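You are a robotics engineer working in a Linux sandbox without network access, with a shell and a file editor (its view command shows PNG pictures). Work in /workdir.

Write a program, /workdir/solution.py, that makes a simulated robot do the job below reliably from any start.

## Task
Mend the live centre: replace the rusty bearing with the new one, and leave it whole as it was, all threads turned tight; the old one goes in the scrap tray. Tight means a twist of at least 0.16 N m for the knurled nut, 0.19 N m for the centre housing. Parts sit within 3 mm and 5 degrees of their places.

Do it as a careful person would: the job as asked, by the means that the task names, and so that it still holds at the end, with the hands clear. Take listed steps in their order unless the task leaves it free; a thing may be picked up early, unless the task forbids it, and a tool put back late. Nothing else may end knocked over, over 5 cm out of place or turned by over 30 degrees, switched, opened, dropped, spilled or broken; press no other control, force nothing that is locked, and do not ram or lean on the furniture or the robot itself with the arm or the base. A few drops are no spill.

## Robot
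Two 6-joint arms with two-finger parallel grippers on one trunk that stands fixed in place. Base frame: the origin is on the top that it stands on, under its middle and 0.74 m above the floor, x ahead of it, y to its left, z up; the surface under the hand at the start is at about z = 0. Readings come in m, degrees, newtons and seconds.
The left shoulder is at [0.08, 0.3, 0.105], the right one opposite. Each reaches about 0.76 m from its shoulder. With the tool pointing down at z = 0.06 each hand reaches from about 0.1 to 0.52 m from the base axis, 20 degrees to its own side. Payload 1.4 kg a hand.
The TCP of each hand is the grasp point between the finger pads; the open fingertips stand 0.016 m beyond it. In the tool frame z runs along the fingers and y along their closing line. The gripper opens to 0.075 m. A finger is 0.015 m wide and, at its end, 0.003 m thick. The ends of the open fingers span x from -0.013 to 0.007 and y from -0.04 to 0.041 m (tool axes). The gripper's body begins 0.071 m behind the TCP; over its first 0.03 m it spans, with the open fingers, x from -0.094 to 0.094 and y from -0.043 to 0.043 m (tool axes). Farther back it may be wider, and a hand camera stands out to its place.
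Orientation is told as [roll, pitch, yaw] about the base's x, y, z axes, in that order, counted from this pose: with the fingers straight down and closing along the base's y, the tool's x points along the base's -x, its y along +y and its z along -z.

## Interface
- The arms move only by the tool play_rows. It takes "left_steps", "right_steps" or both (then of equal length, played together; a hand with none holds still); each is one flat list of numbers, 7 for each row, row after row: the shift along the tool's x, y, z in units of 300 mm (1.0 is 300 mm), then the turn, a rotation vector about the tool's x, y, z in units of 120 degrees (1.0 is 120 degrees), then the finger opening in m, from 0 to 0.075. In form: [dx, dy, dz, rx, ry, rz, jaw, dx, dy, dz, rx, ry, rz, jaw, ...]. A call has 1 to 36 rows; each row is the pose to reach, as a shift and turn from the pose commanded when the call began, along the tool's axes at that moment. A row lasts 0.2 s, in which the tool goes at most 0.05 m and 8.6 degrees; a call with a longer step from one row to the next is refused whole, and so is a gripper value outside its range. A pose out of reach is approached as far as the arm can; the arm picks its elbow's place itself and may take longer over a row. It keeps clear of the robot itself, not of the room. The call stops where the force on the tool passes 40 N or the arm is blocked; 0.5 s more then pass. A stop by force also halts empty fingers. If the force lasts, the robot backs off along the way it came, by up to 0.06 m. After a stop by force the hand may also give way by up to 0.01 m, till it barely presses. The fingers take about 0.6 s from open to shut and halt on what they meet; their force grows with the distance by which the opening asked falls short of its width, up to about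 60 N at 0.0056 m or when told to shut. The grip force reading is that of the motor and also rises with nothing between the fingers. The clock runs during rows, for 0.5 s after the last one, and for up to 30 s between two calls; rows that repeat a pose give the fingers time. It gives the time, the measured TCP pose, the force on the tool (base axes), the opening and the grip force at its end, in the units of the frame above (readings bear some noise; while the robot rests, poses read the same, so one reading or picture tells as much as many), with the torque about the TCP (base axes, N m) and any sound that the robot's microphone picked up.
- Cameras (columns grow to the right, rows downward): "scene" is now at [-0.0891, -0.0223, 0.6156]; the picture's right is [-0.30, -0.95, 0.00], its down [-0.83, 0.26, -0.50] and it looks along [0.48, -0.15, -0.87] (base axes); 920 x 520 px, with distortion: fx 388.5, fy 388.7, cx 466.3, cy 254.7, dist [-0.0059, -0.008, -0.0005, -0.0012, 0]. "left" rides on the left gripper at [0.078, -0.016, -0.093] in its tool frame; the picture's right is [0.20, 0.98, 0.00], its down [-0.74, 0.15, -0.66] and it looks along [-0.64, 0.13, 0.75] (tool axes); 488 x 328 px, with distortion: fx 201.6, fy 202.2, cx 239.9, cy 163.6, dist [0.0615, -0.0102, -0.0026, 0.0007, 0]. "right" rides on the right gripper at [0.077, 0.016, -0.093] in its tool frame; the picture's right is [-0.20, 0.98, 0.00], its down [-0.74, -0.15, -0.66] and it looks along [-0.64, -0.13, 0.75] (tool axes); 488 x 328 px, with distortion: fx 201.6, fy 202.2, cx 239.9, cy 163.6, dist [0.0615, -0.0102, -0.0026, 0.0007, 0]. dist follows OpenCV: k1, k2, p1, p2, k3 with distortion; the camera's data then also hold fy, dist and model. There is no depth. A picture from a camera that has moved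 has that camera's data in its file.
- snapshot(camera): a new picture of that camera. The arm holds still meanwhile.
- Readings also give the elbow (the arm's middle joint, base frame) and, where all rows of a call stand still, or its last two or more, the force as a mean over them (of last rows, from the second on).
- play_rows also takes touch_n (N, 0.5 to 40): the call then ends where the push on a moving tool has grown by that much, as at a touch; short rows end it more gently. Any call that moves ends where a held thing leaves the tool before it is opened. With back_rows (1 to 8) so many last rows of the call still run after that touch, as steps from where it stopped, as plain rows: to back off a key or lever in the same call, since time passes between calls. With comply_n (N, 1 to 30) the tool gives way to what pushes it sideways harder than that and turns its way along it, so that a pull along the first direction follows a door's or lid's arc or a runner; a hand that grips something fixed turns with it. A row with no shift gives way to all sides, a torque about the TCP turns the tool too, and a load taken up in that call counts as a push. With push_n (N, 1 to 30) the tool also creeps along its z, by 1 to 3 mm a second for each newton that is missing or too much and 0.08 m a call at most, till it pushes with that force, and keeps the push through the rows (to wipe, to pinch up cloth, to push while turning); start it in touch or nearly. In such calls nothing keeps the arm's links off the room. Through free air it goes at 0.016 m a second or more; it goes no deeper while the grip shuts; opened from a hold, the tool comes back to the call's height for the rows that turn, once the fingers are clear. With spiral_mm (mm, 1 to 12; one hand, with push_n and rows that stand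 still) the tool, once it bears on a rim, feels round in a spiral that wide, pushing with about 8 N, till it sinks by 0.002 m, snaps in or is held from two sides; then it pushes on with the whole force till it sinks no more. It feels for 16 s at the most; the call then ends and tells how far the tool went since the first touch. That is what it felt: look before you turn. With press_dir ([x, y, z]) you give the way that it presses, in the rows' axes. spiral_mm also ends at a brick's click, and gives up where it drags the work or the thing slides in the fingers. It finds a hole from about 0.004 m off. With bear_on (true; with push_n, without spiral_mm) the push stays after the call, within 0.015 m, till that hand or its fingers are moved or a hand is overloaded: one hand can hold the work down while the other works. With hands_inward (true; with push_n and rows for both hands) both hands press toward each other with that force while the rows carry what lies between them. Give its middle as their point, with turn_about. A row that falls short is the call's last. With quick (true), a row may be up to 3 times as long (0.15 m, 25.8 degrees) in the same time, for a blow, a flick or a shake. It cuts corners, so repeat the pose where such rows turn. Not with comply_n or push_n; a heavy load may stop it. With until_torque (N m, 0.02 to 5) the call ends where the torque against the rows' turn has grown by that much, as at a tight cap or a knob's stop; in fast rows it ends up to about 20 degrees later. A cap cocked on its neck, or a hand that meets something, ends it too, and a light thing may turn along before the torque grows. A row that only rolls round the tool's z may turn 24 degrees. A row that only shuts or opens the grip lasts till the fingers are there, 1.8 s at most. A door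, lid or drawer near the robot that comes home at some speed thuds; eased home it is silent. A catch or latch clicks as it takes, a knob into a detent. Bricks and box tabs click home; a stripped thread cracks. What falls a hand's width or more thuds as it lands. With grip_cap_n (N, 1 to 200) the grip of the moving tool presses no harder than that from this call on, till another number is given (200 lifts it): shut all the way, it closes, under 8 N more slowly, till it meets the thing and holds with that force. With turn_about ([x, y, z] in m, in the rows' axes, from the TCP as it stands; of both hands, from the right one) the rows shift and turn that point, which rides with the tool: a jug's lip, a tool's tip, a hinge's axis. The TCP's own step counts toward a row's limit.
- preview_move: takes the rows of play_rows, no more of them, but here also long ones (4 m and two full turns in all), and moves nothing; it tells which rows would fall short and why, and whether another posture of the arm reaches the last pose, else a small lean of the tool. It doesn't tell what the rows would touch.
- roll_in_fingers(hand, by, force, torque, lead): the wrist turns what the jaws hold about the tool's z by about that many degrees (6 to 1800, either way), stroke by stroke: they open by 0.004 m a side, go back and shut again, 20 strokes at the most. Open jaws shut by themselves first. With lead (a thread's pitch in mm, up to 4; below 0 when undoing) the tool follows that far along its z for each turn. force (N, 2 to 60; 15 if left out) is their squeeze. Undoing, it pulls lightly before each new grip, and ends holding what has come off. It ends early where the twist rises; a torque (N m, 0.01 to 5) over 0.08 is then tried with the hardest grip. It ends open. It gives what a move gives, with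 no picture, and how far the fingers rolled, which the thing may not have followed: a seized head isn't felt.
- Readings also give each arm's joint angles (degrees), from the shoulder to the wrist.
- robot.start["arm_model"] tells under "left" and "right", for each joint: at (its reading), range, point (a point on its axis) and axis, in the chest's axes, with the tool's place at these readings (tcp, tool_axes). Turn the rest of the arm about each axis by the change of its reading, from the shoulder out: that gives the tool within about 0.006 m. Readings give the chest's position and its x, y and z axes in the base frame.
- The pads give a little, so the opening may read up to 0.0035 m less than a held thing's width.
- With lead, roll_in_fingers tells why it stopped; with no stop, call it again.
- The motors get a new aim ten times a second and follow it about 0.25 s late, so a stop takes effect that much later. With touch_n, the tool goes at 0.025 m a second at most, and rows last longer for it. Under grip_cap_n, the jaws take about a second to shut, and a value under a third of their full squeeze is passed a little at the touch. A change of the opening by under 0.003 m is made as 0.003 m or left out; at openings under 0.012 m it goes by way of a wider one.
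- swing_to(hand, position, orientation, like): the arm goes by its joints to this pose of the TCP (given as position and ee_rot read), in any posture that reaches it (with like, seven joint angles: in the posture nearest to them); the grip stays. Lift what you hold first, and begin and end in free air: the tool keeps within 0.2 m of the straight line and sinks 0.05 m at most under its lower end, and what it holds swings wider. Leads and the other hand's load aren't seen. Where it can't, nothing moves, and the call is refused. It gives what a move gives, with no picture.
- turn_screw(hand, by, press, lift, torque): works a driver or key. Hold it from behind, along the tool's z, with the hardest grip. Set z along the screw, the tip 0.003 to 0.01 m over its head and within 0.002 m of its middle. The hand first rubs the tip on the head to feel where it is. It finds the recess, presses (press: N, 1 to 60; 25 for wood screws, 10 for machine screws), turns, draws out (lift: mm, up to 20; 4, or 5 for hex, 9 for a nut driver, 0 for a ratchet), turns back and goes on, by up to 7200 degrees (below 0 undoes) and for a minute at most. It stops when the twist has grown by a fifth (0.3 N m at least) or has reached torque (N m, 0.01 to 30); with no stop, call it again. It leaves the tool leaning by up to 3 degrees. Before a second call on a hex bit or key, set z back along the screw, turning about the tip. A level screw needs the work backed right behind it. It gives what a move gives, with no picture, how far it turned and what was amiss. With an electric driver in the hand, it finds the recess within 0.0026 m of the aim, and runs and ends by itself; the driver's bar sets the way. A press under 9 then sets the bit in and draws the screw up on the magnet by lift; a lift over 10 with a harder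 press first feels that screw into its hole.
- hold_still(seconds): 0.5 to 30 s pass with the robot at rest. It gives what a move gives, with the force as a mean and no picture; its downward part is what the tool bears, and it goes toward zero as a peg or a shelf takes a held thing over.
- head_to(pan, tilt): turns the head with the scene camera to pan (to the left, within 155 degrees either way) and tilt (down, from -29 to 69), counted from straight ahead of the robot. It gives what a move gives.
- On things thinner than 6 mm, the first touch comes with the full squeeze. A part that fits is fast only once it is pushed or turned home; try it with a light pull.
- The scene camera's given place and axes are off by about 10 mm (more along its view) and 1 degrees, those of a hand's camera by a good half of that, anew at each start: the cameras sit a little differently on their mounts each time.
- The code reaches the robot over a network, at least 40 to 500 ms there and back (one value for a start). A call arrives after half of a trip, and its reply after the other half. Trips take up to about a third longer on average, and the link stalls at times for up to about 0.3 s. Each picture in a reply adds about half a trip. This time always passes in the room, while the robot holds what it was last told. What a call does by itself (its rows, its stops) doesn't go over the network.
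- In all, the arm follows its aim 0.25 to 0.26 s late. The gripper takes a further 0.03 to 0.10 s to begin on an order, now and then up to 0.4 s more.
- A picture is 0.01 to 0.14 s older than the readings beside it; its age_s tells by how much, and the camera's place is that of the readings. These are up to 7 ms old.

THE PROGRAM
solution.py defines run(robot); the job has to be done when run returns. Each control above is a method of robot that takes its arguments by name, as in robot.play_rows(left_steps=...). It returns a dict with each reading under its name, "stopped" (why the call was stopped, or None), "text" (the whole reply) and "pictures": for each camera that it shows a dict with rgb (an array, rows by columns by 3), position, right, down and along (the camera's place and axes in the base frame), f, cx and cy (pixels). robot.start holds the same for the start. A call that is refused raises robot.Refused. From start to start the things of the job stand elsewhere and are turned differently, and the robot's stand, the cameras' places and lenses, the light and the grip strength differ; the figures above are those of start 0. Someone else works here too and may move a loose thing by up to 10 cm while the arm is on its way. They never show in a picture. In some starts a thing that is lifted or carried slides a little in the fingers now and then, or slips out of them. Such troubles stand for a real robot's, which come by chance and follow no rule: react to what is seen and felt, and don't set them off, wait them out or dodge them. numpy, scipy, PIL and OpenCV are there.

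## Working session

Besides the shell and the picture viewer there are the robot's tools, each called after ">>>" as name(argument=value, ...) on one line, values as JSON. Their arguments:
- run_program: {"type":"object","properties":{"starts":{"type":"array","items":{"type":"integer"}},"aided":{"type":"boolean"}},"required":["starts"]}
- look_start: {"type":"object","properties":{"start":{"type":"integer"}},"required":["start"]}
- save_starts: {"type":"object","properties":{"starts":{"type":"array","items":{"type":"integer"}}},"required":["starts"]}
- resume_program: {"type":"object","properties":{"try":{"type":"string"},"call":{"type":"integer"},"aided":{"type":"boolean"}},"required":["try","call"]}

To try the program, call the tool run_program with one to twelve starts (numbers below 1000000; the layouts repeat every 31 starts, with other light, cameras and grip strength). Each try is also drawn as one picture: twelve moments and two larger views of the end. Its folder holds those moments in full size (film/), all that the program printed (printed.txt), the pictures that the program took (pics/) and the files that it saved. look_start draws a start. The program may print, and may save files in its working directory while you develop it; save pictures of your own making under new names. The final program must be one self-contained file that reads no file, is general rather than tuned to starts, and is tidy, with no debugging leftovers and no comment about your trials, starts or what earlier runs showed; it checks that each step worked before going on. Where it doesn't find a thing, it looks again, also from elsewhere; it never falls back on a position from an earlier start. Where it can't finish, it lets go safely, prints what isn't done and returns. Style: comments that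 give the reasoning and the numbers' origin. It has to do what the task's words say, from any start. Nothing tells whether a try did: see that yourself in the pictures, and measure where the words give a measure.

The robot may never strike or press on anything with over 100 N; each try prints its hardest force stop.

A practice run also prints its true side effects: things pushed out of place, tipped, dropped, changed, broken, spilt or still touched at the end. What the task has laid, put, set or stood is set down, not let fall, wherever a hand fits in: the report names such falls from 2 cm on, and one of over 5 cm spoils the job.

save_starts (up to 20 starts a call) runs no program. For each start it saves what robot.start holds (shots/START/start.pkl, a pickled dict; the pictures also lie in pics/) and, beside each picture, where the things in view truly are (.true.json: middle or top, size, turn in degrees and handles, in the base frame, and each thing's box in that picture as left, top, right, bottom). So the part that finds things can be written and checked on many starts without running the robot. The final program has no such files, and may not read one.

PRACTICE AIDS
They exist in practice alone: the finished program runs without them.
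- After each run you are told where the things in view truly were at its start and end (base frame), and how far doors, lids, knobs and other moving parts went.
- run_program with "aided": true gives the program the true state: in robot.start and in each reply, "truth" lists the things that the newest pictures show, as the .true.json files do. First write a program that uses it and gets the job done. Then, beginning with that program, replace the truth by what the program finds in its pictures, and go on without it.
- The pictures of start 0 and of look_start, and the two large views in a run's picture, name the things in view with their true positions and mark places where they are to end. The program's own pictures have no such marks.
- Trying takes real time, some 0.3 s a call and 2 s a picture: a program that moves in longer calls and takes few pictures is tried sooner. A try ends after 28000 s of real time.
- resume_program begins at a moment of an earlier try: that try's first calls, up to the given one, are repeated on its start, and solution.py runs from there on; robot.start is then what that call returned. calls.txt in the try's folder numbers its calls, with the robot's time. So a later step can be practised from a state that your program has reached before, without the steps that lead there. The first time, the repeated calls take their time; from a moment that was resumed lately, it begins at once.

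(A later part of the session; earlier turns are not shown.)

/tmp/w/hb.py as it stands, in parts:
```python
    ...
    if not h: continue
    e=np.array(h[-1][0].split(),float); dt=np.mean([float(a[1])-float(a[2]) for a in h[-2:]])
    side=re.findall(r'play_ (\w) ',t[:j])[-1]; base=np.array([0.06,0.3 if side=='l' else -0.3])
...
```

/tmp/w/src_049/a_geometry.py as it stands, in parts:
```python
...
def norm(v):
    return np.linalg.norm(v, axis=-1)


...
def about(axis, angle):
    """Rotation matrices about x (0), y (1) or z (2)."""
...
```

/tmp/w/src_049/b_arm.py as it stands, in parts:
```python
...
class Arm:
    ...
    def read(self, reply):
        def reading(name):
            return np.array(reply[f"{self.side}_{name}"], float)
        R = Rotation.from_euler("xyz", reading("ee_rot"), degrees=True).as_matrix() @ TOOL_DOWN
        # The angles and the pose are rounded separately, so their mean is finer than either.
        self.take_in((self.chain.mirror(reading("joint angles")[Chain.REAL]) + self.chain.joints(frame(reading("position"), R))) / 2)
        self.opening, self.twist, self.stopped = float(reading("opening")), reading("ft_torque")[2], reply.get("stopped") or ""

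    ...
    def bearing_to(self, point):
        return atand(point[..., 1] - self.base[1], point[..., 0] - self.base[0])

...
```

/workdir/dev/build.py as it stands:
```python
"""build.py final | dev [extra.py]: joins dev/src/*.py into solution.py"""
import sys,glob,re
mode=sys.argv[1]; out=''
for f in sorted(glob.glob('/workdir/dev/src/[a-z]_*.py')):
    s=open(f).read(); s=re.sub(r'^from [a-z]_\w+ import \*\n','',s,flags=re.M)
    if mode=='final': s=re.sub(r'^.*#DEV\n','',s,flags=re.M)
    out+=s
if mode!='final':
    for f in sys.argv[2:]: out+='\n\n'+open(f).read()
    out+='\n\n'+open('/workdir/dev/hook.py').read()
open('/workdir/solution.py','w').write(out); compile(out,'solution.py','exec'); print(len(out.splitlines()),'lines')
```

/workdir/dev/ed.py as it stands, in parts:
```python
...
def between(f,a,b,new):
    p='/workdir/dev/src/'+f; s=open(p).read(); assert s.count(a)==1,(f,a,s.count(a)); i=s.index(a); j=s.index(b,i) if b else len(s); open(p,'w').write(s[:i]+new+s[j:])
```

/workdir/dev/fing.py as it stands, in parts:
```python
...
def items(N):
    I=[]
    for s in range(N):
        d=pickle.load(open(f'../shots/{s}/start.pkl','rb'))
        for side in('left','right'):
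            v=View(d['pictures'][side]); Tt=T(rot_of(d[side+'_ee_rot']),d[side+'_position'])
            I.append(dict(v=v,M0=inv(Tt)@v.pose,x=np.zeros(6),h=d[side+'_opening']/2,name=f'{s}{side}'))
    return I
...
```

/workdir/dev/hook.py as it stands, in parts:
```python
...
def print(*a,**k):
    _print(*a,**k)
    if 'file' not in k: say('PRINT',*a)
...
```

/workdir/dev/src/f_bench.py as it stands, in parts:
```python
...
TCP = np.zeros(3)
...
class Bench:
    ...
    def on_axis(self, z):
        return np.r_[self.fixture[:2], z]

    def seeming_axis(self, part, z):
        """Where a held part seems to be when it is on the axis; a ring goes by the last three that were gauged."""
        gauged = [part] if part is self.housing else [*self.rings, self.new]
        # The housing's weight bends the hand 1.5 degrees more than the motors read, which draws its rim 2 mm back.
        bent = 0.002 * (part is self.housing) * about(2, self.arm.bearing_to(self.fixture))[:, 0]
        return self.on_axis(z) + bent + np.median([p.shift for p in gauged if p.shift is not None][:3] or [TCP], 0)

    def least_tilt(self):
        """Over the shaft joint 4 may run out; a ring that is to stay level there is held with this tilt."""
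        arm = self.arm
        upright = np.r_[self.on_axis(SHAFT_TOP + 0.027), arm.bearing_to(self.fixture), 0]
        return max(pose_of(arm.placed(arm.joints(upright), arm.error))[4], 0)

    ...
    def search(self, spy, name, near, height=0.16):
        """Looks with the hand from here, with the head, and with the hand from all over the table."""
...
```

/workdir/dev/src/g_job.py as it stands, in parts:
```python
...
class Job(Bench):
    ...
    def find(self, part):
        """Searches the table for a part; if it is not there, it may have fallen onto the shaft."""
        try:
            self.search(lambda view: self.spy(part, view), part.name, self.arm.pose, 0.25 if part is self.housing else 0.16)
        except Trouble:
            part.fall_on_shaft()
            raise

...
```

```bash
cd /workdir; cat > /tmp/w/rb.py <<'E'
import re,glob,sys,numpy as np,collections
np.set_printoptions(precision=1,suppress=True)
R=collections.defaultdict(list)
for d in sorted(glob.glob('/workdir/runs/0[3-9][0-9]_start*')):
    if int(d.split('/')[-1][:3])<int(sys.argv[1]): continue
    try: s=open(d+'/out.txt').read()
    except: continue
    m=re.findall(r'mounted centre housing.*?\] \[(.*?)\] off \[(.*?)\]',s)
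    if not m: continue
    m=m[-1]; off=np.array(m[1].split(),float); fx=np.array(m[0].split(','),float)[:2]-off[:2]/1000
    for name in ('new bearing','brass spacer','thrust race','distance ring','red bearing','green seal','knurled nut'):
        i=s.find(f'=== {name}: mount')
        if i<0: continue
        t=s[i:]
        g=np.array([x.split() for x in re.findall(r'gauged .*? \[(.*?)\]',s[:i])],float)[::-1][:3]; sh=np.median(g,0)[:2] if len(g) else np.zeros(2)
        a=re.search(r'plumb miss \[([^\n]*?)\] over \S+\n  held est-true mm \[(.*?)\] tilt est (\S+) true (\S+)(.*?)dipped to \[(.*?)\]',t,re.S)
        if not a: continue
        side=re.findall(r'play_ (\w) ',t[:a.end()])[-1]; base=np.array([0.06,0.3 if side=='l' else -0.3])
        u=(fx-base)/np.linalg.norm(fx-base); v=np.array([-u[1],u[0]])*(1 if side=='r' else -1)
        miss=np.array(a[1].split(),float); e=np.array(a[2].split(),float); dip=np.array(a[6].split(),float)
        b=sh-e[:2]-miss
        R[name].append([b@u,b@v,e[:2]@u,e[:2]@v,sh@u,sh@v,e[2],dip[:2]@u,dip[:2]@v,dip[2],f'The {name} did not go on' in t])
print('true r,t, err r,t, shift r,t, ez, dip r,t,z fail')
for k,r in R.items():
    r=np.array(r); print(k.ljust(14),len(r),int(r[:,-1].sum()),r.mean(0),r.std(0)[:7])
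    if k!='knurled nut':
        for x in r[r[:,-1]>0]: print('      ',x)
E
python3 /tmp/w/rb.py 37
```

```text
true r,t, err r,t, shift r,t, ez, dip r,t,z fail
new bearing    50 6 [-0.4  1.   0.9 -0.9  0.   0.   0.3 -0.7  0.1 -9.5  0.1] [1.9 1.1 1.2 1.  0.  0.  0.7]
       [-5.2  1.4  5.  -0.5  0.   0.  -0.1 -2.3 -0.6 -3.   1. ]
       [ 4.4  3.2 -0.8 -2.5  0.   0.   0.8  3.3  2.2  0.   1. ]
       [-4.1  1.   3.7 -0.8  0.   0.  -0.8 -3.3  0.6 -1.9  1. ]
       [-2.2  2.5  0.6 -1.8  0.   0.  -0.1 -1.7  2.  -0.5  1. ]
       [ 4.5 -2.7  1.2  0.1  0.   0.   0.5  3.7 -0.7 -0.9  1. ]
       [-2.6  0.   2.1  0.3  0.   0.   0.7 -4.2  0.8 -2.2  1. ]
brass spacer   48 1 [ -1.1   0.9   1.1  -1.1   0.   -0.1  -0.   -1.   -0.1 -10.3   0. ] [1.1 0.8 1.1 0.8 0.6 0.3 0.4]
       [-0.1  0.3  0.5 -0.8  0.1 -0.4 -0.6 -4.2 -2.3 -1.9  1. ]
thrust race    47 4 [-0.9  0.7  1.2 -0.9  0.1 -0.1  0.  -0.9 -0.1 -9.9  0.1] [1.3 0.9 1.1 0.8 0.4 0.3 0.8]
       [-1.2  2.2  0.3 -1.9 -0.4  0.1 -0.2 -3.8  1.8 -1.7  1. ]
       [-1.1 -0.7  0.7  0.3 -0.1 -0.5  0.  -4.9 -2.  -1.8  1. ]
       [-3.5  0.2  3.6 -0.5  0.5 -0.5 -0.8 -3.1 -0.1 -1.2  1. ]
       [-0.9 -0.6  0.8 -0.2  0.2 -0.6  0.  -4.9 -2.7 -2.   1. ]
distance ring  47 3 [-1.2  0.8  1.4 -1.   0.2 -0.2 -0.3 -1.2 -0.  -9.9  0.1] [0.9 0.9 1.  0.9 0.3 0.2 0.6]
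       [-3.1  0.1  3.1  0.2  0.9 -0.1 -1.1 -5.1 -0.7 -3.8  1. ]
       [-0.3 -1.3  0.1  0.6 -0.1 -0.7  0.1 -4.5 -1.6 -1.8  1. ]
       [-1.5  0.1  2.  -0.5  0.3 -0.8 -1.1 -4.8 -2.3 -3.   1. ]
red bearing    47 1 [ -0.4   0.8   0.6  -1.    0.3  -0.3   0.3  -1.5  -0.1 -10.2   0. ] [0.8 0.9 0.9 0.8 0.3 0.3 0.4]
       [-0.5 -2.   0.5  1.3 -0.1 -0.7  0.5 -5.1 -2.4 -1.7  1. ]
green seal     47 2 [ -0.8   0.7   1.   -1.    0.2  -0.3  -0.   -1.3  -0.2 -10.2   0. ] [0.8 1.1 1.1 0.9 0.4 0.3 0.4]
       [-0.5 -1.9  0.2  1.2 -0.1 -0.7  0.2 -4.5 -2.1 -1.6  1. ]
       [-0.8 -1.   1.2  0.1  0.8 -1.2  0.3 -4.1 -1.9 -1.5  1. ]
knurled nut    46 14 [-1.3  0.6  1.6 -1.1  0.3 -0.4 -0.7 -1.  -0.  -2.5  0.3] [0.8 1.  1.1 0.8 0.5 0.3 0.5]
```

```bash
cd /workdir; python3 - <<'E'
for f,a,b in (('/tmp/w/rb.py',"e=np.array(a[2].split(),float);","e=np.array(a[2].split(),float); e[:2]-=(fx-ft)*1000;"),
              ('/tmp/w/nb.py',"e=np.array(a[2].split(),float);","e=np.array(a[2].split(),float); e[:2]-=(fx-ft)*1000;"),
              ('/tmp/w/hb.py',"e=np.array(h[-1][0].split(),float);","e=np.array(h[-1][0].split(),float); e[:2]-=(fx-ft)*1000;")):
    s=open(f).read(); assert a in s; s=s.replace(a,b)
    s=s.replace("    except: continue\n","    except: continue\n    q=re.search(r'T centre housing \\[(.*?)\\]',s)\n    if not q: continue\n    ft=np.array(q[1].split(','),float)[:2]\n",1)
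    open(f,'w').write(s)
E
python3 /tmp/w/rb.py 37 | grep -v "^   "; python3 /tmp/w/nb.py 37 | tail -4; python3 /tmp/w/hb.py 30 | tail -22
```

```text
true r,t, err r,t, shift r,t, ez, dip r,t,z fail
new bearing    50 6 [-0.   0.6  0.5 -0.5  0.   0.   0.3 -0.7  0.1 -9.5  0.1] [1.9 1.  1.1 0.9 0.  0.  0.7]
brass spacer   48 1 [ -0.7   0.5   0.7  -0.7   0.   -0.1  -0.   -1.   -0.1 -10.3   0. ] [1.  0.8 0.9 0.7 0.6 0.3 0.4]
thrust race    47 4 [-0.5  0.3  0.8 -0.5  0.1 -0.1  0.  -0.9 -0.1 -9.9  0.1] [1.2 0.8 1.  0.8 0.4 0.3 0.8]
distance ring  47 3 [-0.8  0.4  1.  -0.6  0.2 -0.2 -0.3 -1.2 -0.  -9.9  0.1] [0.8 0.9 0.9 0.8 0.3 0.2 0.6]
red bearing    47 1 [ -0.    0.4   0.2  -0.6   0.3  -0.3   0.3  -1.5  -0.1 -10.2   0. ] [0.7 0.9 0.8 0.7 0.3 0.3 0.4]
green seal     47 2 [ -0.4   0.3   0.6  -0.6   0.2  -0.3  -0.   -1.3  -0.2 -10.2   0. ] [0.8 1.1 1.  0.8 0.4 0.3 0.4]
knurled nut    46 14 [-0.9  0.3  1.2 -0.7  0.3 -0.4 -0.7 -1.  -0.  -2.5  0.3] [0.8 0.9 1.  0.8 0.5 0.3 0.5]
46 32
true r,t, ez, tilt est,true, dip r,t,z, rose
[-0.8  0.5 -0.7  2.   2.5 -0.4  0.1 -2.8  0.6] [0.7 0.8 0.5 0.6 0.7 0.8 0.6 0.8 0.3]
[-1.2 -0.3 -0.9  2.3  2.8 -2.5 -0.3 -2.   5.3] [0.9 1.  0.3 0.7 0.7 1.  1.2 0.4 0.7]
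045_start112   r [  0.5   0.2   0.4   0.5   1.6  -2.1  -0.2  -2.5  -0.5   2.    0.5 -12.7] 0
045_start113   l [  0.6   0.3   1.9  -0.9   1.2  -3.    1.1  -3.6   0.9   3.4   3.  -12.8] 0
045_start114   l [ -0.2  -1.    0.6   1.2   1.7  -3.2  -2.1  -3.   -1.2   3.9   1.3 -14. ] 0
045_start115   l [ -1.6  -0.4  -1.7   2.    1.6  -2.   -2.4  -0.4  -2.    2.8   1.6 -12.1] 0
045_start72    r [ -0.7   0.3  -3.8  -1.1   0.8   1.9   1.3   2.6   1.1   0.6   0.5 -11.6] 0
049_start116   r [ -1.4  -0.3  -1.7  -0.7   1.5  -1.8   0.4  -0.4   0.7   1.8   1.6 -13. ] 0
049_start117   r [  0.   -0.2  -0.3  -0.2   2.2  -2.8  -0.   -2.8   0.2   4.8   2.7 -13.1] 0
049_start118   r [  0.6  -0.5   0.1   0.6   1.5  -1.6  -1.1  -2.2  -0.6   2.2   1.3 -13.7] 0
049_start119   l [ -0.5   0.6  -0.2  -0.7   1.2  -1.9   1.2  -1.5   0.7   2.9   1.1 -12.8] 0
049_start120   r [ -0.6  -0.1  -0.9   0.4   0.9  -1.   -0.5  -0.4  -0.4   3.2   2.2 -13. ] 0
049_start121   l [-1.1 -0.3  0.6  2.   2.7 -5.3 -2.3 -4.2 -2.   3.1  0.8  3. ] 8
049_start122   r [  0.1  -1.6  -0.5  -0.2   1.5  -1.4  -1.5  -1.5   0.2   2.6   1.5 -13.4] 0
049_start123   r [-1.4 -1.7 -0.1  2.   1.4 -3.2 -3.7 -1.8 -2.   1.8  0.4 -5.9] 3
049_start124   r [ -1.2  -0.5  -2.1   0.1   2.2  -2.1  -0.6  -0.9  -0.1   1.8   1.2 -11.3] 0
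049_start125   l [-0.8 -0.3  1.  -2.8  1.  -3.2  2.5 -2.3  2.8  3.   2.7 -0.1] 1
049_start126   r [  0.1  -1.3  -0.9  -0.7   1.4  -1.   -0.6  -1.1   0.7   3.3   2.1 -13.7] 0
049_start127   l [ -0.1   0.1  -0.6  -2.1   2.2  -2.4   2.2  -2.3   2.1   3.8   1.9 -12.4] 0
shift r,t | err r,t | dtilt | bottom r,t | bottom without shift r,t | ez offz dip
[  0.1  -0.4  -0.2  -0.7   1.4  -1.7   0.2  -1.8   0.7   2.3   1.2 -12.3]
[1.2 0.8 1.5 2.1 0.8 1.4 1.9 2.1 2.1 1.  0.9 3.1]
[[ 1.   0.1  0.8  0.1  0.3 -0.2 -0.1 -0.7 -0.1  0.1 -0.1 -0.2]
 [ 0.1  1.   0.2  0.5  0.3 -0.3 -0.1 -0.3 -0.5 -0.2 -0.3  0.2]]
```

```bash
cd /workdir; python3 - <<'E'
import sys; sys.path.insert(0,'/workdir/dev')
from ed import *
between('f_bench.py','    def seeming_axis(','    def least_tilt(','''    def seeming_axis(self, part, z):
        """Where a held part seems to be when it is on the axis; a ring goes by the last three that were gauged."""
        gauged = [part] if part is self.housing else [*self.rings, self.new]
        # The joints' play leaves a ring about 1 mm nearer to the arm's base than it seems; the housing's
        # weight bends the hand by 1.5 degrees more than the motors read, which makes that 2 mm at its rim.
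        lag = (0.002 if part is self.housing else 0.0009) * about(2, self.arm.bearing_to(self.fixture))[:, 0]
        return self.on_axis(z) + lag + np.median([p.shift for p in gauged if p.shift is not None][:3] or [TCP], 0)

''')
E
grep -n "seeming_axis" dev/src/*.py | cut -c1-170; grep -n "fingers shut to 53" -B22 -A14 runs/049_start123/out.txt | cut -c1-190
```

```text
dev/src/f_bench.py:71:    def seeming_axis(self, part, z):
dev/src/g_job.py:367:        arm.line(placing(self.seeming_axis(part, SHAFT_TOP + 0.014), arm.grasp[:3, 3], *self.level_pose(arm)[3:]), step=0.015)
dev/src/g_job.py:446:            target = self.seeming_axis(part, SHAFT_TOP) + aside - 0.4 * glanced
dev/src/g_job.py:450:            say("  dipped to", (arm.held_at - self.seeming_axis(part, SHAFT_TOP)) * 1000)  #DEV
dev/src/g_job.py:466:            ends = [self.seeming_axis(part, z) for z in (part.seat + part.turns * PITCH, SHAFT_TOP + 0.009)]
dev/src/g_job.py:488:            return placing(self.seeming_axis(part, z), arm.grasp[:3, 3], *level[3:])
391-        T rusty bearing [0.381, -0.312, 0.01] tilt 1 z [0.004, 0.015]
392-    #187 t=401.2 play_ r n=2 p=[380.9, -311.8, 21.3] e=[-1.0, 4.4, 0.3] F=[2.2, -1.2, 6.6] Tz=0.01 o=0.0338 g=32.0 
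393-  touch: over -4.9 depth 9 side [ 0.68 -1.33]
394-    #188 t=402.5 play_ r n=2 p=[383.2, -311.9, 23.8] e=[-1.1, 4.1, -0.1] F=[-1.7, -0.3, -2.0] Tz=0.05 o=0.0338 g=32.1 
395-        T rusty bearing [0.384, -0.311, 0.012] tilt 1 z [0.006, 0.018]
396-    #189 t=404.2 play_ r n=3 p=[383.4, -311.8, 24.0] e=[-1.1, 4.1, -0.1] F=[-0.6, -1.0, -0.7] Tz=0.03 o=0.0488 g=0.0 
397-        T rusty bearing [0.386, -0.313, 0.01] tilt 0 z [0.004, 0.015]
398-    #190 t=405.7 play_ r n=3 p=[386.1, -311.6, 56.7] e=[-1.1, 4.3, -0.1] F=[0.4, -0.5, -2.1] Tz=0.06 o=0.0488 g=0.0 
399-    #191 t=407.1 head_ r n=0 p=[384.8, -311.7, 57.1] e=[-1.1, 4.6, 0.0] F=[-0.3, -0.6, -1.5] Tz=0.03 o=0.0488 g=0.1 
400-    #192 snapshot scene
401-  feet [0.98: o0.98 c0.86 t1.00] [0.0121, -0.0011, -0.0064, 0.001, 0.0149, -0.0146]
402-=== new bearing: mount
403-  stance yaw_rel 40 tilt 0 room 10
404-    #193 t=412.1 play_ r n=14 p=[90.0, -153.0, 46.3] e=[1.7, 3.6, 130.2] F=[0.1, -1.1, 1.7] Tz=-0.05 o=0.0528 g=0.1 
405-    #194 snapshot right
406-  loose new bearing [0.83: o1.00 c1.00 t0.41] [0.0662, -0.1375, 0.0004, -0.0013, 0.0006] off [-0.18 -1.18  0.19] tint [-0.57 -1.23 -0.1 ]
407-    #195 t=414.3 play_ r n=3 p=[89.8, -153.1, 24.0] e=[1.7, 3.5, 129.9] F=[0.4, -0.7, 1.6] Tz=0.06 o=0.0528 g=0.1 
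408-    #196 t=415.8 play_ r n=3 p=[88.2, -153.2, 26.2] e=[1.4, 3.0, 129.5] F=[1.1, 1.1, -2.4] Tz=0.02 o=0.0528 g=0.0 
409-    #197 t=417.1 play_ r n=4 p=[88.1, -154.0, 20.6] e=[1.7, 3.2, 130.1] F=[0.8, 0.0, 1.1] Tz=-0.04 o=0.0528 g=0.1 ["right hand out of reach, approached as far as the arm can: row 2 (row 
410-  touch: over 1.6 depth 5 side [ 0.47 -1.08]
411-    #198 t=418.3 swing r n=0 p=[88.9, -153.3, 20.8] e=[1.5, 3.1, 130.0] F=[0.4, -0.2, -0.6] Tz=0.0 o=0.0528 g=0.0 
412-    #199 t=419.4 play_ r n=3 p=[88.8, -153.5, 20.8] e=[1.5, 3.1, 130.1] F=[0.5, -0.4, 0.5] Tz=0.04 o=0.0528 g=0.0 ["right hand out of reach, approached as far as the arm can: row 1 (row 
413:PRINT New bearing: the fingers shut to 53 mm, which is not its width; trying again.
414-=== new bearing: mount
415-    #200 t=420.6 swing r n=0 p=[88.9, -153.1, 20.8] e=[1.4, 3.1, 130.0] F=[0.3, 0.3, 0.1] Tz=-0.02 o=0.0528 g=0.1 
416-    #201 t=422.3 play_ r n=3 p=[89.0, -154.4, 21.2] e=[2.0, 3.3, 130.4] F=[-0.3, -2.7, -0.4] Tz=-0.04 o=0.065 g=0.0 
417-    #202 t=424.3 play_ r n=5 p=[89.9, -154.2, 64.5] e=[2.1, 3.2, 130.6] F=[0.3, -0.4, -1.6] Tz=-0.05 o=0.065 g=0.1 
418-    #203 t=425.7 head_ r n=0 p=[89.9, -154.2, 64.7] e=[2.1, 3.2, 130.6] F=[-1.5, 0.6, -2.0] Tz=-0.02 o=0.065 g=0.1 
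419-    #204 snapshot scene
420-  feet [0.16: o0.24 c0.11 t1.00] [-0.0021, 0.0098, -0.0158, -0.0214, -0.0068, -0.0036]
421-  stance yaw_rel -35 tilt 10 room 2
422-  hook yaw_rel 90 tilt -30 room 16
423-    #205 t=432.2 play_ r n=11 p=[72.9, -145.7, 60.8] e=[4.0, 32.3, -177.9] F=[-0.7, -0.2, 1.1] Tz=-0.01 o=0.0 g=8.0 
424-    #206 snapshot right
425-  loose new bearing [1.00: o1.00 c1.00 t0.60] [0.0672, -0.138, 0.0009, 0.0008, -0.0002] off [ 0.99 -0.49  0.42] tint [-0.27 -1.12 -0.1 ]
426-    #207 t=434.9 play_ r n=5 p=[91.7, -146.3, 40.8] e=[4.9, 32.3, -177.4] F=[-1.0, -0.3, 0.2] Tz=-0.05 o=0.0 g=7.6 
427-    #208 t=436.4 play_ r n=3 p=[91.6, -146.3, 42.1] e=[3.5, 32.1, -179.0] F=[-1.8, 1.5, -0.7] Tz=0.02 o=0.0 g=7.9 
```

```bash
cd /workdir; python3 dev/build.py dev; cat > /tmp/w/sum.sh <<'E'
for d in /workdir/runs/$1_start*; do [ -f $d/out.txt ] || continue; h=$(grep -c "PRINT The centre housing did not go on" $d/out.txt); n=$(grep -c "PRINT The knurled nut did not go on" $d/out.txt); r=$(grep "did not go on" $d/out.txt | grep -vc "housing\|nut"); t=$(grep -c "trying again" $d/out.txt); echo -n "$(basename $d) H$h N$n R$r o$((t-h-n-r)) $(grep -c 'is mended' $d/out.txt) | "; done; echo
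E
```

```text
2175 lines
```

>>> run_program(starts=[128,129,130,131,132,133,134,135,136,137,138,139], aided=true)

```text
start 128: the program ran to its end; ended at 847 s after 460 calls; force stops 0; side effects: none; picture: runs/050_start128/film.png
truly, at the start (base frame, m): new bearing middle [0.029, -0.181, 0.006], turned 107.0 degrees; centre housing middle [0.212, -0.156, 0.124], turned -45.0 degrees; scrap top [0.453, -0.382, 0.004], turned -43.0 degrees; scrap tray middle [0.453, -0.382, 0.013], turned -43.0 degrees; leaflet middle [0.449, -0.003, 0.133], turned -39.0 degrees
truly, at the end (base frame, m): centre housing middle [0.212, -0.156, 0.124], turned -168.0 degrees; rusty bearing middle [0.451, -0.38, 0.01], turned -175.0 degrees; scrap top [0.453, -0.382, 0.004], turned -43.0 degrees; leaflet middle [0.449, -0.003, 0.133], turned -39.0 degrees
New bearing: the arm would meet the robot's own body; trying again.
The knurled nut is tight: it stood a twist of 0.70 N m.
The centre housing is tight: it stood a twist of 0.55 N m.
The live centre is mended.

start 129: the program ran to its end; ended at 906 s after 449 calls; force stops 0; side effects: none; picture: runs/050_start129/film.png
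truly, at the start (base frame, m): new bearing middle [0.175, 0.037, 0.006], turned 51.0 degrees; centre housing middle [0.19, -0.21, 0.124], turned -90.0 degrees; scrap top [0.2, -0.54, 0.004], turned -88.0 degrees; leaflet middle [0.442, -0.198, 0.133], turned -87.0 degrees; scrap tray middle [0.2, -0.54, 0.013], turned -88.0 degrees
truly, at the end (base frame, m): centre housing middle [0.19, -0.21, 0.124], turned 163.0 degrees; rusty bearing middle [0.198, -0.539, 0.01], turned -175.0 degrees; scrap top [0.2, -0.54, 0.004], turned -88.0 degrees; leaflet middle [0.442, -0.198, 0.133], turned -87.0 degrees
The knurled nut is tight: it stood a twist of 0.64 N m.
The centre housing is tight: it stood a twist of 0.49 N m.
The live centre is mended.

start 130: the program ran to its end; ended at 776 s after 444 calls; force stops 0; side effects: none; picture: runs/050_start130/film.png
truly, at the start (base frame, m): new bearing middle [0.019, -0.16, 0.006], turned -3.0 degrees; centre housing middle [0.212, -0.156, 0.124], turned -45.0 degrees; scrap top [0.453, -0.382, 0.004], turned -43.0 degrees; scrap tray middle [0.453, -0.382, 0.013], turned -43.0 degrees; leaflet middle [0.378, -0.011, 0.133], turned -34.0 degrees
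truly, at the end (base frame, m): centre housing middle [0.212, -0.156, 0.124], turned 167.0 degrees; rusty bearing middle [0.454, -0.375, 0.01], turned -154.0 degrees; scrap top [0.453, -0.382, 0.004], turned -43.0 degrees; leaflet middle [0.378, -0.011, 0.133], turned -34.0 degrees
Knurled nut: the knurled nut slipped out; trying again.
Looking for the knurled nut.
The knurled nut is tight: it stood a twist of 0.71 N m.
The centre housing is tight: it stood a twist of 0.50 N m.
The live centre is mended.

start 131: the program ran to its end; ended at 916 s after 453 calls; force stops 0; side effects: none; picture: runs/050_start131/film.png
truly, at the start (base frame, m): new bearing middle [0.144, -0.199, 0.006], turned 69.0 degrees; centre housing middle [0.212, -0.156, 0.124], turned -45.0 degrees; scrap top [0.453, -0.382, 0.004], turned -43.0 degrees; scrap tray middle [0.453, -0.382, 0.013], turned -43.0 degrees; leaflet middle [0.332, 0.076, 0.133], turned -28.0 degrees
truly, at the end (base frame, m): centre housing middle [0.212, -0.156, 0.124], turned -172.0 degrees; rusty bearing middle [0.448, -0.38, 0.01], turned -99.0 degrees; scrap top [0.453, -0.382, 0.004], turned -43.0 degrees; leaflet middle [0.332, 0.076, 0.133], turned -28.0 degrees
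Distance ring: the distance ring slipped out; trying again.
The knurled nut is tight: it stood a twist of 0.43 N m.
The centre housing is tight: it stood a twist of 0.48 N m.
The live centre is mended.

start 132: the program ran to its end; ended at 656 s after 407 calls; force stops 0; side effects: lc rusty on the floor; lc rusty was dropped, not set down; picture: runs/050_start132/film.png
truly, at the start (base frame, m): new bearing middle [0.136, 0.23, 0.006], turned 113.0 degrees; centre housing middle [0.19, 0.09, 0.124], turned -90.0 degrees; scrap top [0.2, -0.24, 0.004], turned -88.0 degrees; leaflet middle [0.456, 0.195, 0.133], turned -76.0 degrees; scrap tray middle [0.2, -0.24, 0.013], turned -88.0 degrees
truly, at the end (base frame, m): new bearing middle [0.136, 0.23, 0.006], turned 113.0 degrees; brass sleeve middle [0.09, 0.083, 0.007], turned -172.0 degrees; thrust race middle [0.251, -0.011, 0.006], turned 19.0 degrees; black distance ring middle [0.121, -0.057, 0.004], turned -117.0 degrees; red bearing middle [0.212, 0.225, 0.005], turned -28.0 degrees; green seal middle [0.3, 0.045, 0.004], turned -99.0 degrees; knurled nut middle [0.195, -0.027, 0.006], turned -69.0 degrees; centre housing middle [0.238, 0.414, 0.078], turned -125.0 degrees; scrap top [0.199, -0.257, 0.004], turned -91.0 degrees; leaflet middle [0.456, 0.195, 0.133], turned -76.0 degrees; scrap tray middle [0.199, -0.257, 0.013], turned -91.0 degrees
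Thrust race: the thrust race slipped out; trying again.
Looking for the thrust race.
Rusty bearing: the rusty bearing slipped out; trying again.
Looking for the rusty bearing.
Rusty bearing: the fingers shut to 30 mm, which is not its width; trying again.
Rusty bearing: the fingers shut to 30 mm, which is not its width; trying again.
Rusty bearing: the fingers shut to 30 mm, which is not its width; trying again.
Rusty bearing: the fingers shut to 30 mm, which is not its width; trying again.
Rusty bearing: the fingers shut to 30 mm, which is not its width; trying again.
Rusty bearing: the fingers shut to 30 mm, which is not its width; trying again.
Rusty bearing: the fingers shut to 30 mm, which is not its width; trying again.
Looking for the rusty bearing.
Looking for the rusty bearing.
Rusty bearing: the fingers shut to 30 mm, which is not its width; trying again.
Rusty bearing: the fingers shut to 30 mm, which is not its width; trying again.
Rusty bearing: the fingers shut to 30 mm, which is not its width; trying again.
Looking for the rusty bearing.
Rusty bearing: the rusty bearing is not to be found; trying again.
Rusty bearing: the fingers shut to 15 mm, which is not its width; trying again.
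Stopped: the rusty bearing would not go where it belongs. Not done: scrap the rusty bearing, mount the new bearing, mount the brass spacer, mount the thrust race, mount the distance ring, mount the red bearing, mount the green seal, mount the knurled nut, mount the centre housing

start 133: the program ran to its end; ended at 759 s after 438 calls; force stops 1, the hardest at 40 N; side effects: none; picture: runs/050_start133/film.png
truly, at the start (base frame, m): new bearing middle [0.135, 0.129, 0.006], turned 16.0 degrees; centre housing middle [0.19, -0.06, 0.124], turned -90.0 degrees; scrap tray middle [0.2, -0.39, 0.013], turned -88.0 degrees; leaflet middle [0.419, -0.011, 0.133], turned -94.0 degrees
truly, at the end (base frame, m): centre housing middle [0.19, -0.06, 0.124], turned 134.0 degrees; rusty bearing middle [0.2, -0.389, 0.01], turned 151.0 degrees; scrap top [0.2, -0.39, 0.004], turned -88.0 degrees; leaflet middle [0.419, -0.011, 0.133], turned -94.0 degrees; scrap tray middle [0.2, -0.39, 0.013], turned -88.0 degrees
Distance ring: the distance ring slipped out; trying again.
Looking for the distance ring.
The knurled nut is tight: it stood a twist of 0.69 N m.
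The centre housing is tight: it stood a twist of 0.44 N m.
The live centre is mended.

start 134: the program ran to its end; ended at 874 s after 531 calls; force stops 0; side effects: none; picture: runs/050_start134/film.png
truly, at the start (base frame, m): new bearing middle [0.112, -0.075, 0.006], turned 68.0 degrees; centre housing middle [0.14, -0.16, 0.124], turned -90.0 degrees; scrap tray middle [0.15, -0.49, 0.013], turned -88.0 degrees; leaflet middle [0.355, -0.071, 0.133], turned -87.0 degrees
truly, at the end (base frame, m): centre housing middle [0.14, -0.16, 0.124], turned -178.0 degrees; rusty bearing middle [0.144, -0.48, 0.01], turned 160.0 degrees; scrap top [0.15, -0.49, 0.004], turned -88.0 degrees; leaflet middle [0.355, -0.071, 0.133], turned -87.0 degrees
The knurled nut is tight: it stood a twist of 0.84 N m.
The centre housing is tight: it stood a twist of 0.34 N m.
The live centre is mended.

start 135: the program ran to its end; ended at 2289 s after 1696 calls; force stops 0; side effects: none; picture: runs/050_start135/film.png
truly, at the start (base frame, m): new bearing middle [0.157, -0.045, 0.006], turned -154.0 degrees; centre housing middle [0.14, -0.16, 0.124], turned -90.0 degrees; scrap top [0.15, -0.49, 0.004], turned -88.0 degrees; leaflet middle [0.431, -0.144, 0.133], turned -94.0 degrees; scrap tray middle [0.15, -0.49, 0.013], turned -88.0 degrees
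truly, at the end (base frame, m): new bearing middle [0.14, -0.16, 0.058], turned -173.0 degrees; thrust race middle [0.14, -0.16, 0.083], turned -89.0 degrees; red bearing middle [0.14, -0.16, 0.102], turned -89.0 degrees; green seal middle [0.14, -0.16, 0.11], turned -89.0 degrees; knurled nut middle [0.255, -0.153, 0.006], turned 126.0 degrees; centre housing middle [0.326, -0.55, 0.078], turned 59.0 degrees; rusty bearing middle [0.149, -0.489, 0.01], turned 158.0 degrees; scrap top [0.15, -0.49, 0.004], turned -88.0 degrees; leaflet middle [0.431, -0.144, 0.133], turned -94.0 degrees
gain.
The knurled nut did not go on; trying again.
The knurled nut did not go on; trying again.
The knurled nut did not go on; trying again.
The knurled nut did not go on; trying again.
The knurled nut did not go on; trying again.
The knurled nut did not go on; trying again.
The knurled nut did not go on; trying again.
The knurled nut did not go on; trying again.
The knurled nut did not go on; trying again.
The knurled nut did not go on; trying again.
The knurled nut did not go on; trying again.
The knurled nut did not go on; trying again.
The knurled nut did not go on; trying again.
The knurled nut did not go on; trying again.
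The knurled nut did not go on; trying again.
The knurled nut did not go on; trying again.
The knurled nut did not go on; trying again.
The knurled nut did not go on; trying again.
The knurled nut did not go on; trying again.
The knurled nut did not go on; trying again.
The knurled nut did not go on; trying again.
Knurled nut: the knurled nut slipped out; trying again.
Looking for the knurled nut.
The knurled nut did not go on; trying again.
The knurled nut did not go on; trying again.
The knurled nut did not go on; trying again.
The knurled nut did not go on; trying again.
The knurled nut did not go on; trying again.
The knurled nut did not go on; trying again.
The knurled nut did not go on; trying again.
The knurled nut did not go on; trying again.
The knurled nut did not go on; trying again.
The knurled nut did not go on; trying again.
The knurled nut did not go on; trying again.
The knurled nut did not go on; trying again.
The knurled nut did not go on; trying again.
The knurled nut did not go on; trying again.
The knurled nut did not go on; trying again.
The knurled nut did not go on; trying again.
The knurled nut did not go on; trying again.
The knurled nut did not go on; trying again.
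The knurled nut did not go on; trying again.
The knurled nut did not go on; trying again.
The knurled nut did not go on; trying again.
The knurled nut did not go on; trying again.
The knurled nut did not go on; trying again.
The knurled nut did not go on; trying again.
The knurled nut did not go on; trying again.
The knurled nut did not go on; trying again.
The knurled nut did not go on; trying again.
The knurled nut did not go on; trying again.
The knurled nut did not go on; trying again.
The knurled nut did not go on; trying again.
Stopped: the knurled nut would not go where it belongs. Not done: mount the knurled nut, mount the centre housing

start 136: the program ran to its end; ended at 848 s after 454 calls; force stops 0; side effects: none; picture: runs/050_start136/film.png
truly, at the start (base frame, m): new bearing middle [0.287, -0.085, 0.006], turned -60.0 degrees; centre housing middle [0.19, -0.16, 0.124], turned -90.0 degrees; leaflet middle [0.448, -0.104, 0.133], turned -88.0 degrees; scrap tray middle [0.2, -0.49, 0.013], turned -88.0 degrees
truly, at the end (base frame, m): centre housing middle [0.19, -0.16, 0.124], turned 157.0 degrees; rusty bearing middle [0.196, -0.486, 0.01], turned 168.0 degrees; scrap top [0.2, -0.49, 0.004], turned -88.0 degrees; leaflet middle [0.448, -0.104, 0.133], turned -88.0 degrees
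The knurled nut is tight: it stood a twist of 0.34 N m.
The centre housing is tight: it stood a twist of 0.42 N m.
The live centre is mended.

start 137: the program ran to its end; ended at 380 s after 196 calls; force stops 1, the hardest at 40 N; side effects: lc nut on the floor; picture: runs/050_start137/film.png
truly, at the start (base frame, m): new bearing middle [0.259, -0.177, 0.006], turned 34.0 degrees; centre housing middle [0.19, -0.21, 0.124], turned -90.0 degrees; scrap top [0.2, -0.54, 0.004], turned -88.0 degrees; leaflet middle [0.465, -0.127, 0.133], turned -100.0 degrees; scrap tray middle [0.2, -0.54, 0.013], turned -88.0 degrees
truly, at the end (base frame, m): new bearing middle [0.259, -0.177, 0.006], turned 34.0 degrees; brass sleeve middle [0.19, -0.21, 0.07], turned -90.0 degrees; thrust race middle [0.19, -0.21, 0.083], turned -88.0 degrees; red bearing middle [0.19, -0.21, 0.102], turned -86.0 degrees; green seal middle [0.19, -0.21, 0.11], turned -87.0 degrees; centre housing middle [0.389, -0.509, 0.078], turned 81.0 degrees; rusty bearing middle [0.19, -0.21, 0.058], turned -90.0 degrees; scrap top [0.2, -0.54, 0.004], turned -88.0 degrees; leaflet middle [0.465, -0.127, 0.133], turned -100.0 degrees
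Knurled nut: the knurled nut slipped out; trying again.
Looking for the knurled nut.
Looking for the knurled nut.
Looking for the knurled nut.
Looking for the knurled nut.
Looking for the knurled nut.
Knurled nut: the hand has no room to get at it; trying again.
Looking for the knurled nut.
Looking for the knurled nut.
Looking for the knurled nut.
Looking for the knurled nut.
Looking for the knurled nut.
Looking for the knurled nut.
Knurled nut: the arm was stopped on its way; trying again.
Looking for the knurled nut.
Stopped: the knurled nut would not go where it belongs. Not done: park the knurled nut, park the green seal, park the red bearing, park the distance ring, park the thrust race, park the brass spacer, scrap the rusty bearing, mount the new bearing, mount the brass spacer, mount the thrust race, mount the distance ring, mount the red bearing, mount the green seal, mount the knurled nut, mount the centre housing

start 138: the program ran to its end; ended at 777 s after 497 calls; force stops 0; side effects: none; picture: runs/050_start138/film.png
truly, at the start (base frame, m): new bearing middle [0.081, 0.091, 0.006], turned -179.0 degrees; centre housing middle [0.19, 0.09, 0.124], turned -90.0 degrees; scrap top [0.2, -0.24, 0.004], turned -88.0 degrees; leaflet middle [0.443, 0.205, 0.133], turned -70.0 degrees; scrap tray middle [0.2, -0.24, 0.013], turned -88.0 degrees
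truly, at the end (base frame, m): centre housing middle [0.19, 0.09, 0.124], turned 125.0 degrees; rusty bearing middle [0.194, -0.245, 0.01], turned -48.0 degrees; scrap top [0.2, -0.24, 0.004], turned -88.0 degrees; leaflet middle [0.443, 0.205, 0.133], turned -70.0 degrees; scrap tray middle [0.2, -0.24, 0.013], turned -88.0 degrees
Distance ring: the distance ring slipped out; trying again.
Looking for the distance ring.
The brass spacer did not go on; trying again.
The knurled nut is tight: it stood a twist of 0.61 N m.
Centre housing: the centre housing slipped out; trying again.
The centre housing is tight: it stood a twist of 0.46 N m.
The live centre is mended.

start 139: the program ran to its end; ended at 923 s after 496 calls; force stops 1, the hardest at 40 N; side effects: none; picture: runs/050_start139/film.png
truly, at the start (base frame, m): new bearing middle [0.174, -0.03, 0.006], turned -19.0 degrees; centre housing middle [0.14, -0.11, 0.124], turned -90.0 degrees; leaflet middle [0.409, -0.234, 0.133], turned -87.0 degrees; scrap tray middle [0.15, -0.44, 0.013], turned -88.0 degrees
truly, at the end (base frame, m): centre housing middle [0.14, -0.11, 0.124], turned 137.0 degrees; rusty bearing middle [0.149, -0.444, 0.01], turned 112.0 degrees; scrap top [0.15, -0.44, 0.004], turned -88.0 degrees; leaflet middle [0.409, -0.234, 0.133], turned -87.0 degrees
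Knurled nut: the knurled nut slipped out; trying again.
Looking for the knurled nut.
Rusty bearing: the rusty bearing slipped out; trying again.
The knurled nut is tight: it stood a twist of 0.72 N m.
The centre housing is tight: it stood a twist of 0.46 N m.
The live centre is mended.
```

```bash
cd /workdir; bash /tmp/w/sum.sh 050; n=$(grep -n "=== knurled nut: mount" runs/050_start135/out.txt | head -1 | cut -d: -f1); grep -n "gauged" runs/050_start135/out.txt; sed -n "$n,\$p" runs/050_start135/out.txt | cut -c1-190 | head -100
```

```text
050_start128 H0 N0 R0 o1 1 | 050_start129 H0 N0 R0 o0 1 | 050_start130 H0 N0 R0 o1 1 | 050_start131 H0 N0 R0 o1 1 | 050_start132 H0 N0 R0 o14 0 | 050_start133 H0 N0 R0 o1 1 | 050_start134 H0 N0 R0 o0 1 | 050_start135 H0 N130 R0 o2 0 | 050_start136 H0 N0 R0 o0 1 | 050_start137 H0 N0 R0 o3 0 | 050_start138 H0 N0 R1 o2 1 | 050_start139 H0 N0 R0 o2 1 | 
463:  gauged new bearing [0.06 0.07 0.  ]
520:  gauged brass spacer [ 0.1  -0.23  0.  ]
577:  gauged thrust race [0.37 0.16 0.  ]
629:  gauged distance ring [ 0.49 -0.17  0.  ]
686:  gauged red bearing [ 0.34 -0.73  0.  ]
741:  gauged green seal [ 0.51 -0.68  0.  ]
=== knurled nut: mount
  stance yaw_rel 15 tilt 0 room 32
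    #333 t=502.7 play_ r n=8 p=[248.9, -158.1, 46.1] e=[0.8, 2.6, 50.4] F=[1.9, 1.6, -0.1] Tz=0.04 o=0.0473 g=0.0 
    #334 snapshot right
  loose knurled nut [0.91: o0.91 c0.98 t0.98] [0.2542, -0.1473, -0.0007, 0.0, 0.0035] off [ 2.15  4.31 -3.11] tint [-0.95 -0.34 -0.08]
    #335 t=504.4 play_ r n=5 p=[251.2, -151.4, 19.0] e=[0.8, 2.6, 50.7] F=[0.6, -0.2, 1.7] Tz=0.0 o=0.0473 g=0.1 
    #336 t=505.5 play_ r n=3 p=[249.9, -152.3, 21.1] e=[0.9, 2.7, 51.2] F=[0.7, 0.1, -1.0] Tz=-0.05 o=0.0473 g=0.1 
    #337 t=506.7 play_ r n=3 p=[251.3, -153.0, 21.1] e=[1.0, 2.6, 50.6] F=[0.1, 0.6, -1.8] Tz=0.06 o=0.0473 g=0.0 
    #338 t=508.0 play_ r n=4 p=[252.0, -152.1, 16.0] e=[1.0, 2.4, 50.3] F=[0.0, 0.6, 12.2] Tz=0.12 o=0.0473 g=0.0 
  touch: over 3.0 depth 5 side [-1.21 -0.64]
    #339 t=509.8 play_ r n=3 p=[251.3, -151.2, 16.3] e=[0.7, 2.4, 50.7] F=[1.2, -0.6, 6.0] Tz=-0.01 o=0.0289 g=31.9 
    #340 snapshot right
  held knurled nut [0.91: o0.91 c0.94 t0.77] [-0.0018, -0.0003, -0.0004, 0.0003, 0.0017, 0.0] tint [-1.47 -0.33 -0.08]
  taken [-0.73 -0.26 18.58]
    #341 t=511.1 play_ r n=3 p=[251.9, -150.2, 45.4] e=[0.7, 2.2, 50.5] F=[0.5, -0.7, -1.7] Tz=0.01 o=0.0289 g=31.6 
        T knurled nut [0.252, -0.146, 0.034] tilt 0 z [0.028, 0.041]
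=== knurled nut: mount
  stance yaw_rel -5 tilt -0 room 33
    #342 t=513.0 play_ r n=7 p=[231.4, -149.7, 176.0] e=[0.2, -2.0, 51.1] F=[1.7, 1.4, 1.0] Tz=0.0 o=0.0 g=29.2 ['stopped in row 4 (right hand): the held thing left the tool; the commanded p
        T knurled nut [0.214, -0.059, 0.006] tilt 180 z [0.0, 0.012]
PRINT Knurled nut: the knurled nut slipped out; trying again.
=== knurled nut: mount
    #343 t=513.8 swing r n=0 p=[232.0, -149.3, 175.6] e=[0.2, -2.1, 50.9] F=[-0.7, -0.7, -0.7] Tz=0.02 o=0.0 g=40.8 
    #344 t=515.1 play_ r n=3 p=[231.1, -150.3, 174.7] e=[1.0, -1.3, 51.1] F=[-1.6, -0.3, -0.1] Tz=-0.04 o=0.0119 g=0.1 
    #345 t=516.2 head_ r n=0 p=[231.1, -150.3, 174.6] e=[1.0, -1.3, 51.0] F=[-1.5, -1.0, -0.7] Tz=0.0 o=0.0119 g=0.0 
    #346 snapshot scene
  feet [1.00: o1.00 c0.98 t1.00] [-0.0063, 0.0003, 0.0068, 0.0007, -0.0028, 0.0038]
PRINT Looking for the knurled nut.
    #347 snapshot right
  spy knurled nut [0.94: o0.94 c0.98 t0.96] [0.2145, -0.0571, -0.0004, -0.0] tint [-0.67 -0.31 -0.07]
=== knurled nut: mount
  stance yaw_rel 35 tilt 0 room 32
    #348 t=518.7 play_ r n=6 p=[213.6, -63.4, 44.2] e=[1.8, 1.9, 90.6] F=[-0.2, 0.0, 1.0] Tz=-0.05 o=0.0469 g=0.0 
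    #349 snapshot right
  loose knurled nut [0.88: o0.88 c0.97 t0.95] [0.214, -0.0568, 0.0004, 0.0001, -0.0001] off [-0.5   0.3   0.79] tint [-1.09 -0.35 -0.08]
    #350 t=520.4 play_ r n=5 p=[216.2, -64.2, 23.0] e=[1.5, 1.8, 90.5] F=[0.3, 0.6, 1.3] Tz=-0.02 o=0.0469 g=0.1 
    #351 t=521.8 play_ r n=4 p=[216.0, -64.9, 17.0] e=[1.6, 2.0, 90.5] F=[-2.3, 1.3, 11.4] Tz=0.0 o=0.0469 g=0.0 
  touch: over 2.7 depth 5 side [-1.31 -0.26]
    #352 t=523.5 play_ r n=3 p=[214.5, -62.9, 17.4] e=[1.2, 1.8, 90.6] F=[2.0, 2.7, 0.5] Tz=0.0 o=0.0289 g=29.8 
    #353 snapshot right
  held knurled nut [0.91: o0.91 c0.94 t0.81] [-0.0014, -0.0002, -0.0005, 0.0002, 0.0018, 0.0] tint [-1.39 -0.34 -0.09]
  taken [ 0.47 -0.25 18.58]
    #354 t=524.8 play_ r n=3 p=[215.0, -62.5, 46.4] e=[1.3, 2.1, 90.5] F=[0.4, -0.7, -2.5] Tz=0.04 o=0.0289 g=30.2 
        T knurled nut [0.214, -0.057, 0.034] tilt 180 z [0.028, 0.04]
=== knurled nut: mount
  stance yaw_rel -5 tilt -0 room 33
    #355 t=526.9 play_ r n=6 p=[145.0, -164.3, 159.7] e=[0.5, -1.2, 54.5] F=[1.4, 1.8, 1.4] Tz=-0.02 o=0.0289 g=31.0 
        T knurled nut [0.142, -0.159, 0.149] tilt 176 z [0.142, 0.156]
    #356 t=528.1 play_ r n=3 p=[144.4, -163.0, 153.6] e=[0.1, -1.6, 52.9] F=[2.0, 1.6, 1.8] Tz=0.06 o=0.0289 g=30.9 
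        T knurled nut [0.141, -0.158, 0.143] tilt 176 z [0.136, 0.15]
    #357 snapshot right
  fixture [1.00: o1.00 c1.00 t0.82]  [ 0.22 -0.08 -0.06 -1.74  0.02 -1.75 -5.99 -1.36  0.34  0.14 -0.47] shift [-0.19  0.08 -0.14 -0.04 -0.03]
  held knurled nut [0.78: o0.78 c0.96 t0.92] [0.0002, -0.0, -0.0005, -0.0, -0.0008, -0.0] tint [-1.12 -0.35 -0.09]
  grasp [ 0.31 -0.26 19.08] level at -0.0
  held est-true mm [ 1.37 -0.48 -1.04] tilt est 3.9 true 176
  plumb miss [-2.36 -3.79] over 10.0
    #358 t=529.8 play_ r n=5 p=[140.6, -167.7, 154.7] e=[0.0, -0.2, 52.9] F=[2.1, 1.0, 0.0] Tz=0.03 o=0.0289 g=30.9 
        T knurled nut [0.137, -0.162, 0.144] tilt 177 z [0.137, 0.151]
  plumb miss [1.07 0.76] over 10.3
    #359 t=531.3 play_ r n=5 p=[140.9, -166.8, 154.9] e=[0.1, -0.7, 52.8] F=[1.0, 1.2, 0.5] Tz=0.04 o=0.0289 g=30.4 
  plumb miss [ 0.8  -0.29] over 10.4
    #360 t=532.9 play_ r n=5 p=[141.8, -166.5, 154.5] e=[-0.2, -0.9, 52.8] F=[0.9, 1.7, 1.0] Tz=0.0 o=0.0289 g=30.6 
        T knurled nut [0.139, -0.161, 0.144] tilt 176 z [0.136, 0.151]
  plumb miss [-0.29 -0.54] over 10.2
    #361 t=534.4 play_ r n=5 p=[141.3, -168.1, 155.2] e=[-0.2, -0.6, 52.8] F=[0.8, 1.1, -0.1] Tz=0.04 o=0.0289 g=31.1 
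  plumb miss [0.33 1.3 ] over 10.9
    #362 t=536.0 play_ r n=5 p=[141.2, -166.2, 154.9] e=[0.2, -1.0, 52.8] F=[1.4, 1.3, 0.1] Tz=0.02 o=0.0289 g=30.7 
        T knurled nut [0.137, -0.16, 0.144] tilt 176 z [0.137, 0.151]
  plumb miss [ 0.36 -1.03] over 10.6
  held est-true mm [ 2.61 -1.35 -1.36] tilt est 3.5 true 176
    #363 t=537.5 play_ r n=5 p=[143.4, -164.1, 138.1] e=[-1.3, 6.7, 52.8] F=[0.2, -0.7, -0.1] Tz=0.05 o=0.0289 g=30.5 
        T knurled nut [0.14, -0.159, 0.127] tilt 176 z [0.119, 0.134]
  dipped to [-1.17 -1.15 -6.67]
    #364 t=539.1 play_ r n=5 p=[144.9, -163.4, 135.4] e=[-1.4, 5.8, 8.6] F=[1.6, 0.1, 2.0] Tz=0.06 o=0.0289 g=30.5 
        T knurled nut [0.14, -0.159, 0.124] tilt 177 z [0.117, 0.131]
    #365 t=540.0 play_ r n=2 p=[145.2, -163.8, 144.0] e=[-1.3, 5.6, 8.7] F=[0.6, 0.8, -1.9] Tz=-0.03 o=0.0289 g=30.5 
        T knurled nut [0.141, -0.158, 0.132] tilt 177 z [0.125, 0.139]
  pull: rose 7.8
PRINT The knurled nut did not go on; trying again.
    #366 t=541.8 play_ r n=6 p=[143.2, -164.2, 156.3] e=[0.6, 2.0, 62.4] F=[0.6, 0.1, -3.3] Tz=-0.03 o=0.0289 g=30.6 
        T knurled nut [0.14, -0.158, 0.145] tilt 179 z [0.139, 0.151]
  stance yaw_rel -5 tilt -0 room 33
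    #367 t=542.9 play_ r n=3 p=[144.8, -164.5, 153.9] e=[0.2, -1.8, 52.5] F=[1.1, 2.2, 0.6] Tz=0.06 o=0.0289 g=30.6 
        T knurled nut [0.14, -0.159, 0.143] tilt 176 z [0.136, 0.151]
    #368 snapshot right
  fixture [1.00: o1.00 c1.00 t0.81]  [ 0.22 -0.1  -0.08 -1.62  0.04 -1.76 -6.   -1.34  0.24  0.15 -0.47] shift [-0.17 -0.4   0.07  0.   -0.07]
  held knurled nut [0.87: o0.87 c0.95 t0.92] [0.0003, -0.0, -0.0006, 0.0, 0.0015, -0.0] tint [-1.14 -0.35 -0.08]
  grasp [ 0.19 -0.27 19.18] level at 0.1
  held est-true mm [ 1.82 -0.38 -0.82] tilt est 4.0 true 176
  plumb miss [-1.35 -2.48] over 10.2
    #369 t=544.6 play_ r n=5 p=[142.6, -167.4, 154.0] e=[0.2, -1.0, 52.3] F=[0.7, 1.3, 0.9] Tz=0.01 o=0.0289 g=30.6 
        T knurled nut [0.138, -0.161, 0.143] tilt 176 z [0.136, 0.15]
  plumb miss [0.56 0.68] over 9.5
    #370 t=546.2 play_ r n=5 p=[142.1, -167.7, 154.1] e=[0.3, -0.8, 52.2] F=[0.4, 0.1, -0.6] Tz=0.03 o=0.0289 g=30.9 
  plumb miss [1.08 1.25] over 9.6
    #371 t=547.7 play_ r n=5 p=[143.3, -166.4, 153.8] e=[0.3, -1.3, 52.2] F=[0.6, 1.0, 0.5] Tz=0.05 o=0.0289 g=30.6 
  plumb miss [-0.18 -0.41] over 9.4
  held est-true mm [ 1.8  -1.21 -1.62] tilt est 3.5 true 176
    #372 t=549.3 play_ r n=5 p=[144.6, -164.8, 139.1] e=[-0.7, 5.7, 52.1] F=[-0.8, 0.1, -0.2] Tz=0.02 o=0.0289 g=30.8 
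        T knurled nut [0.14, -0.159, 0.128] tilt 177 z [0.12, 0.135]
```

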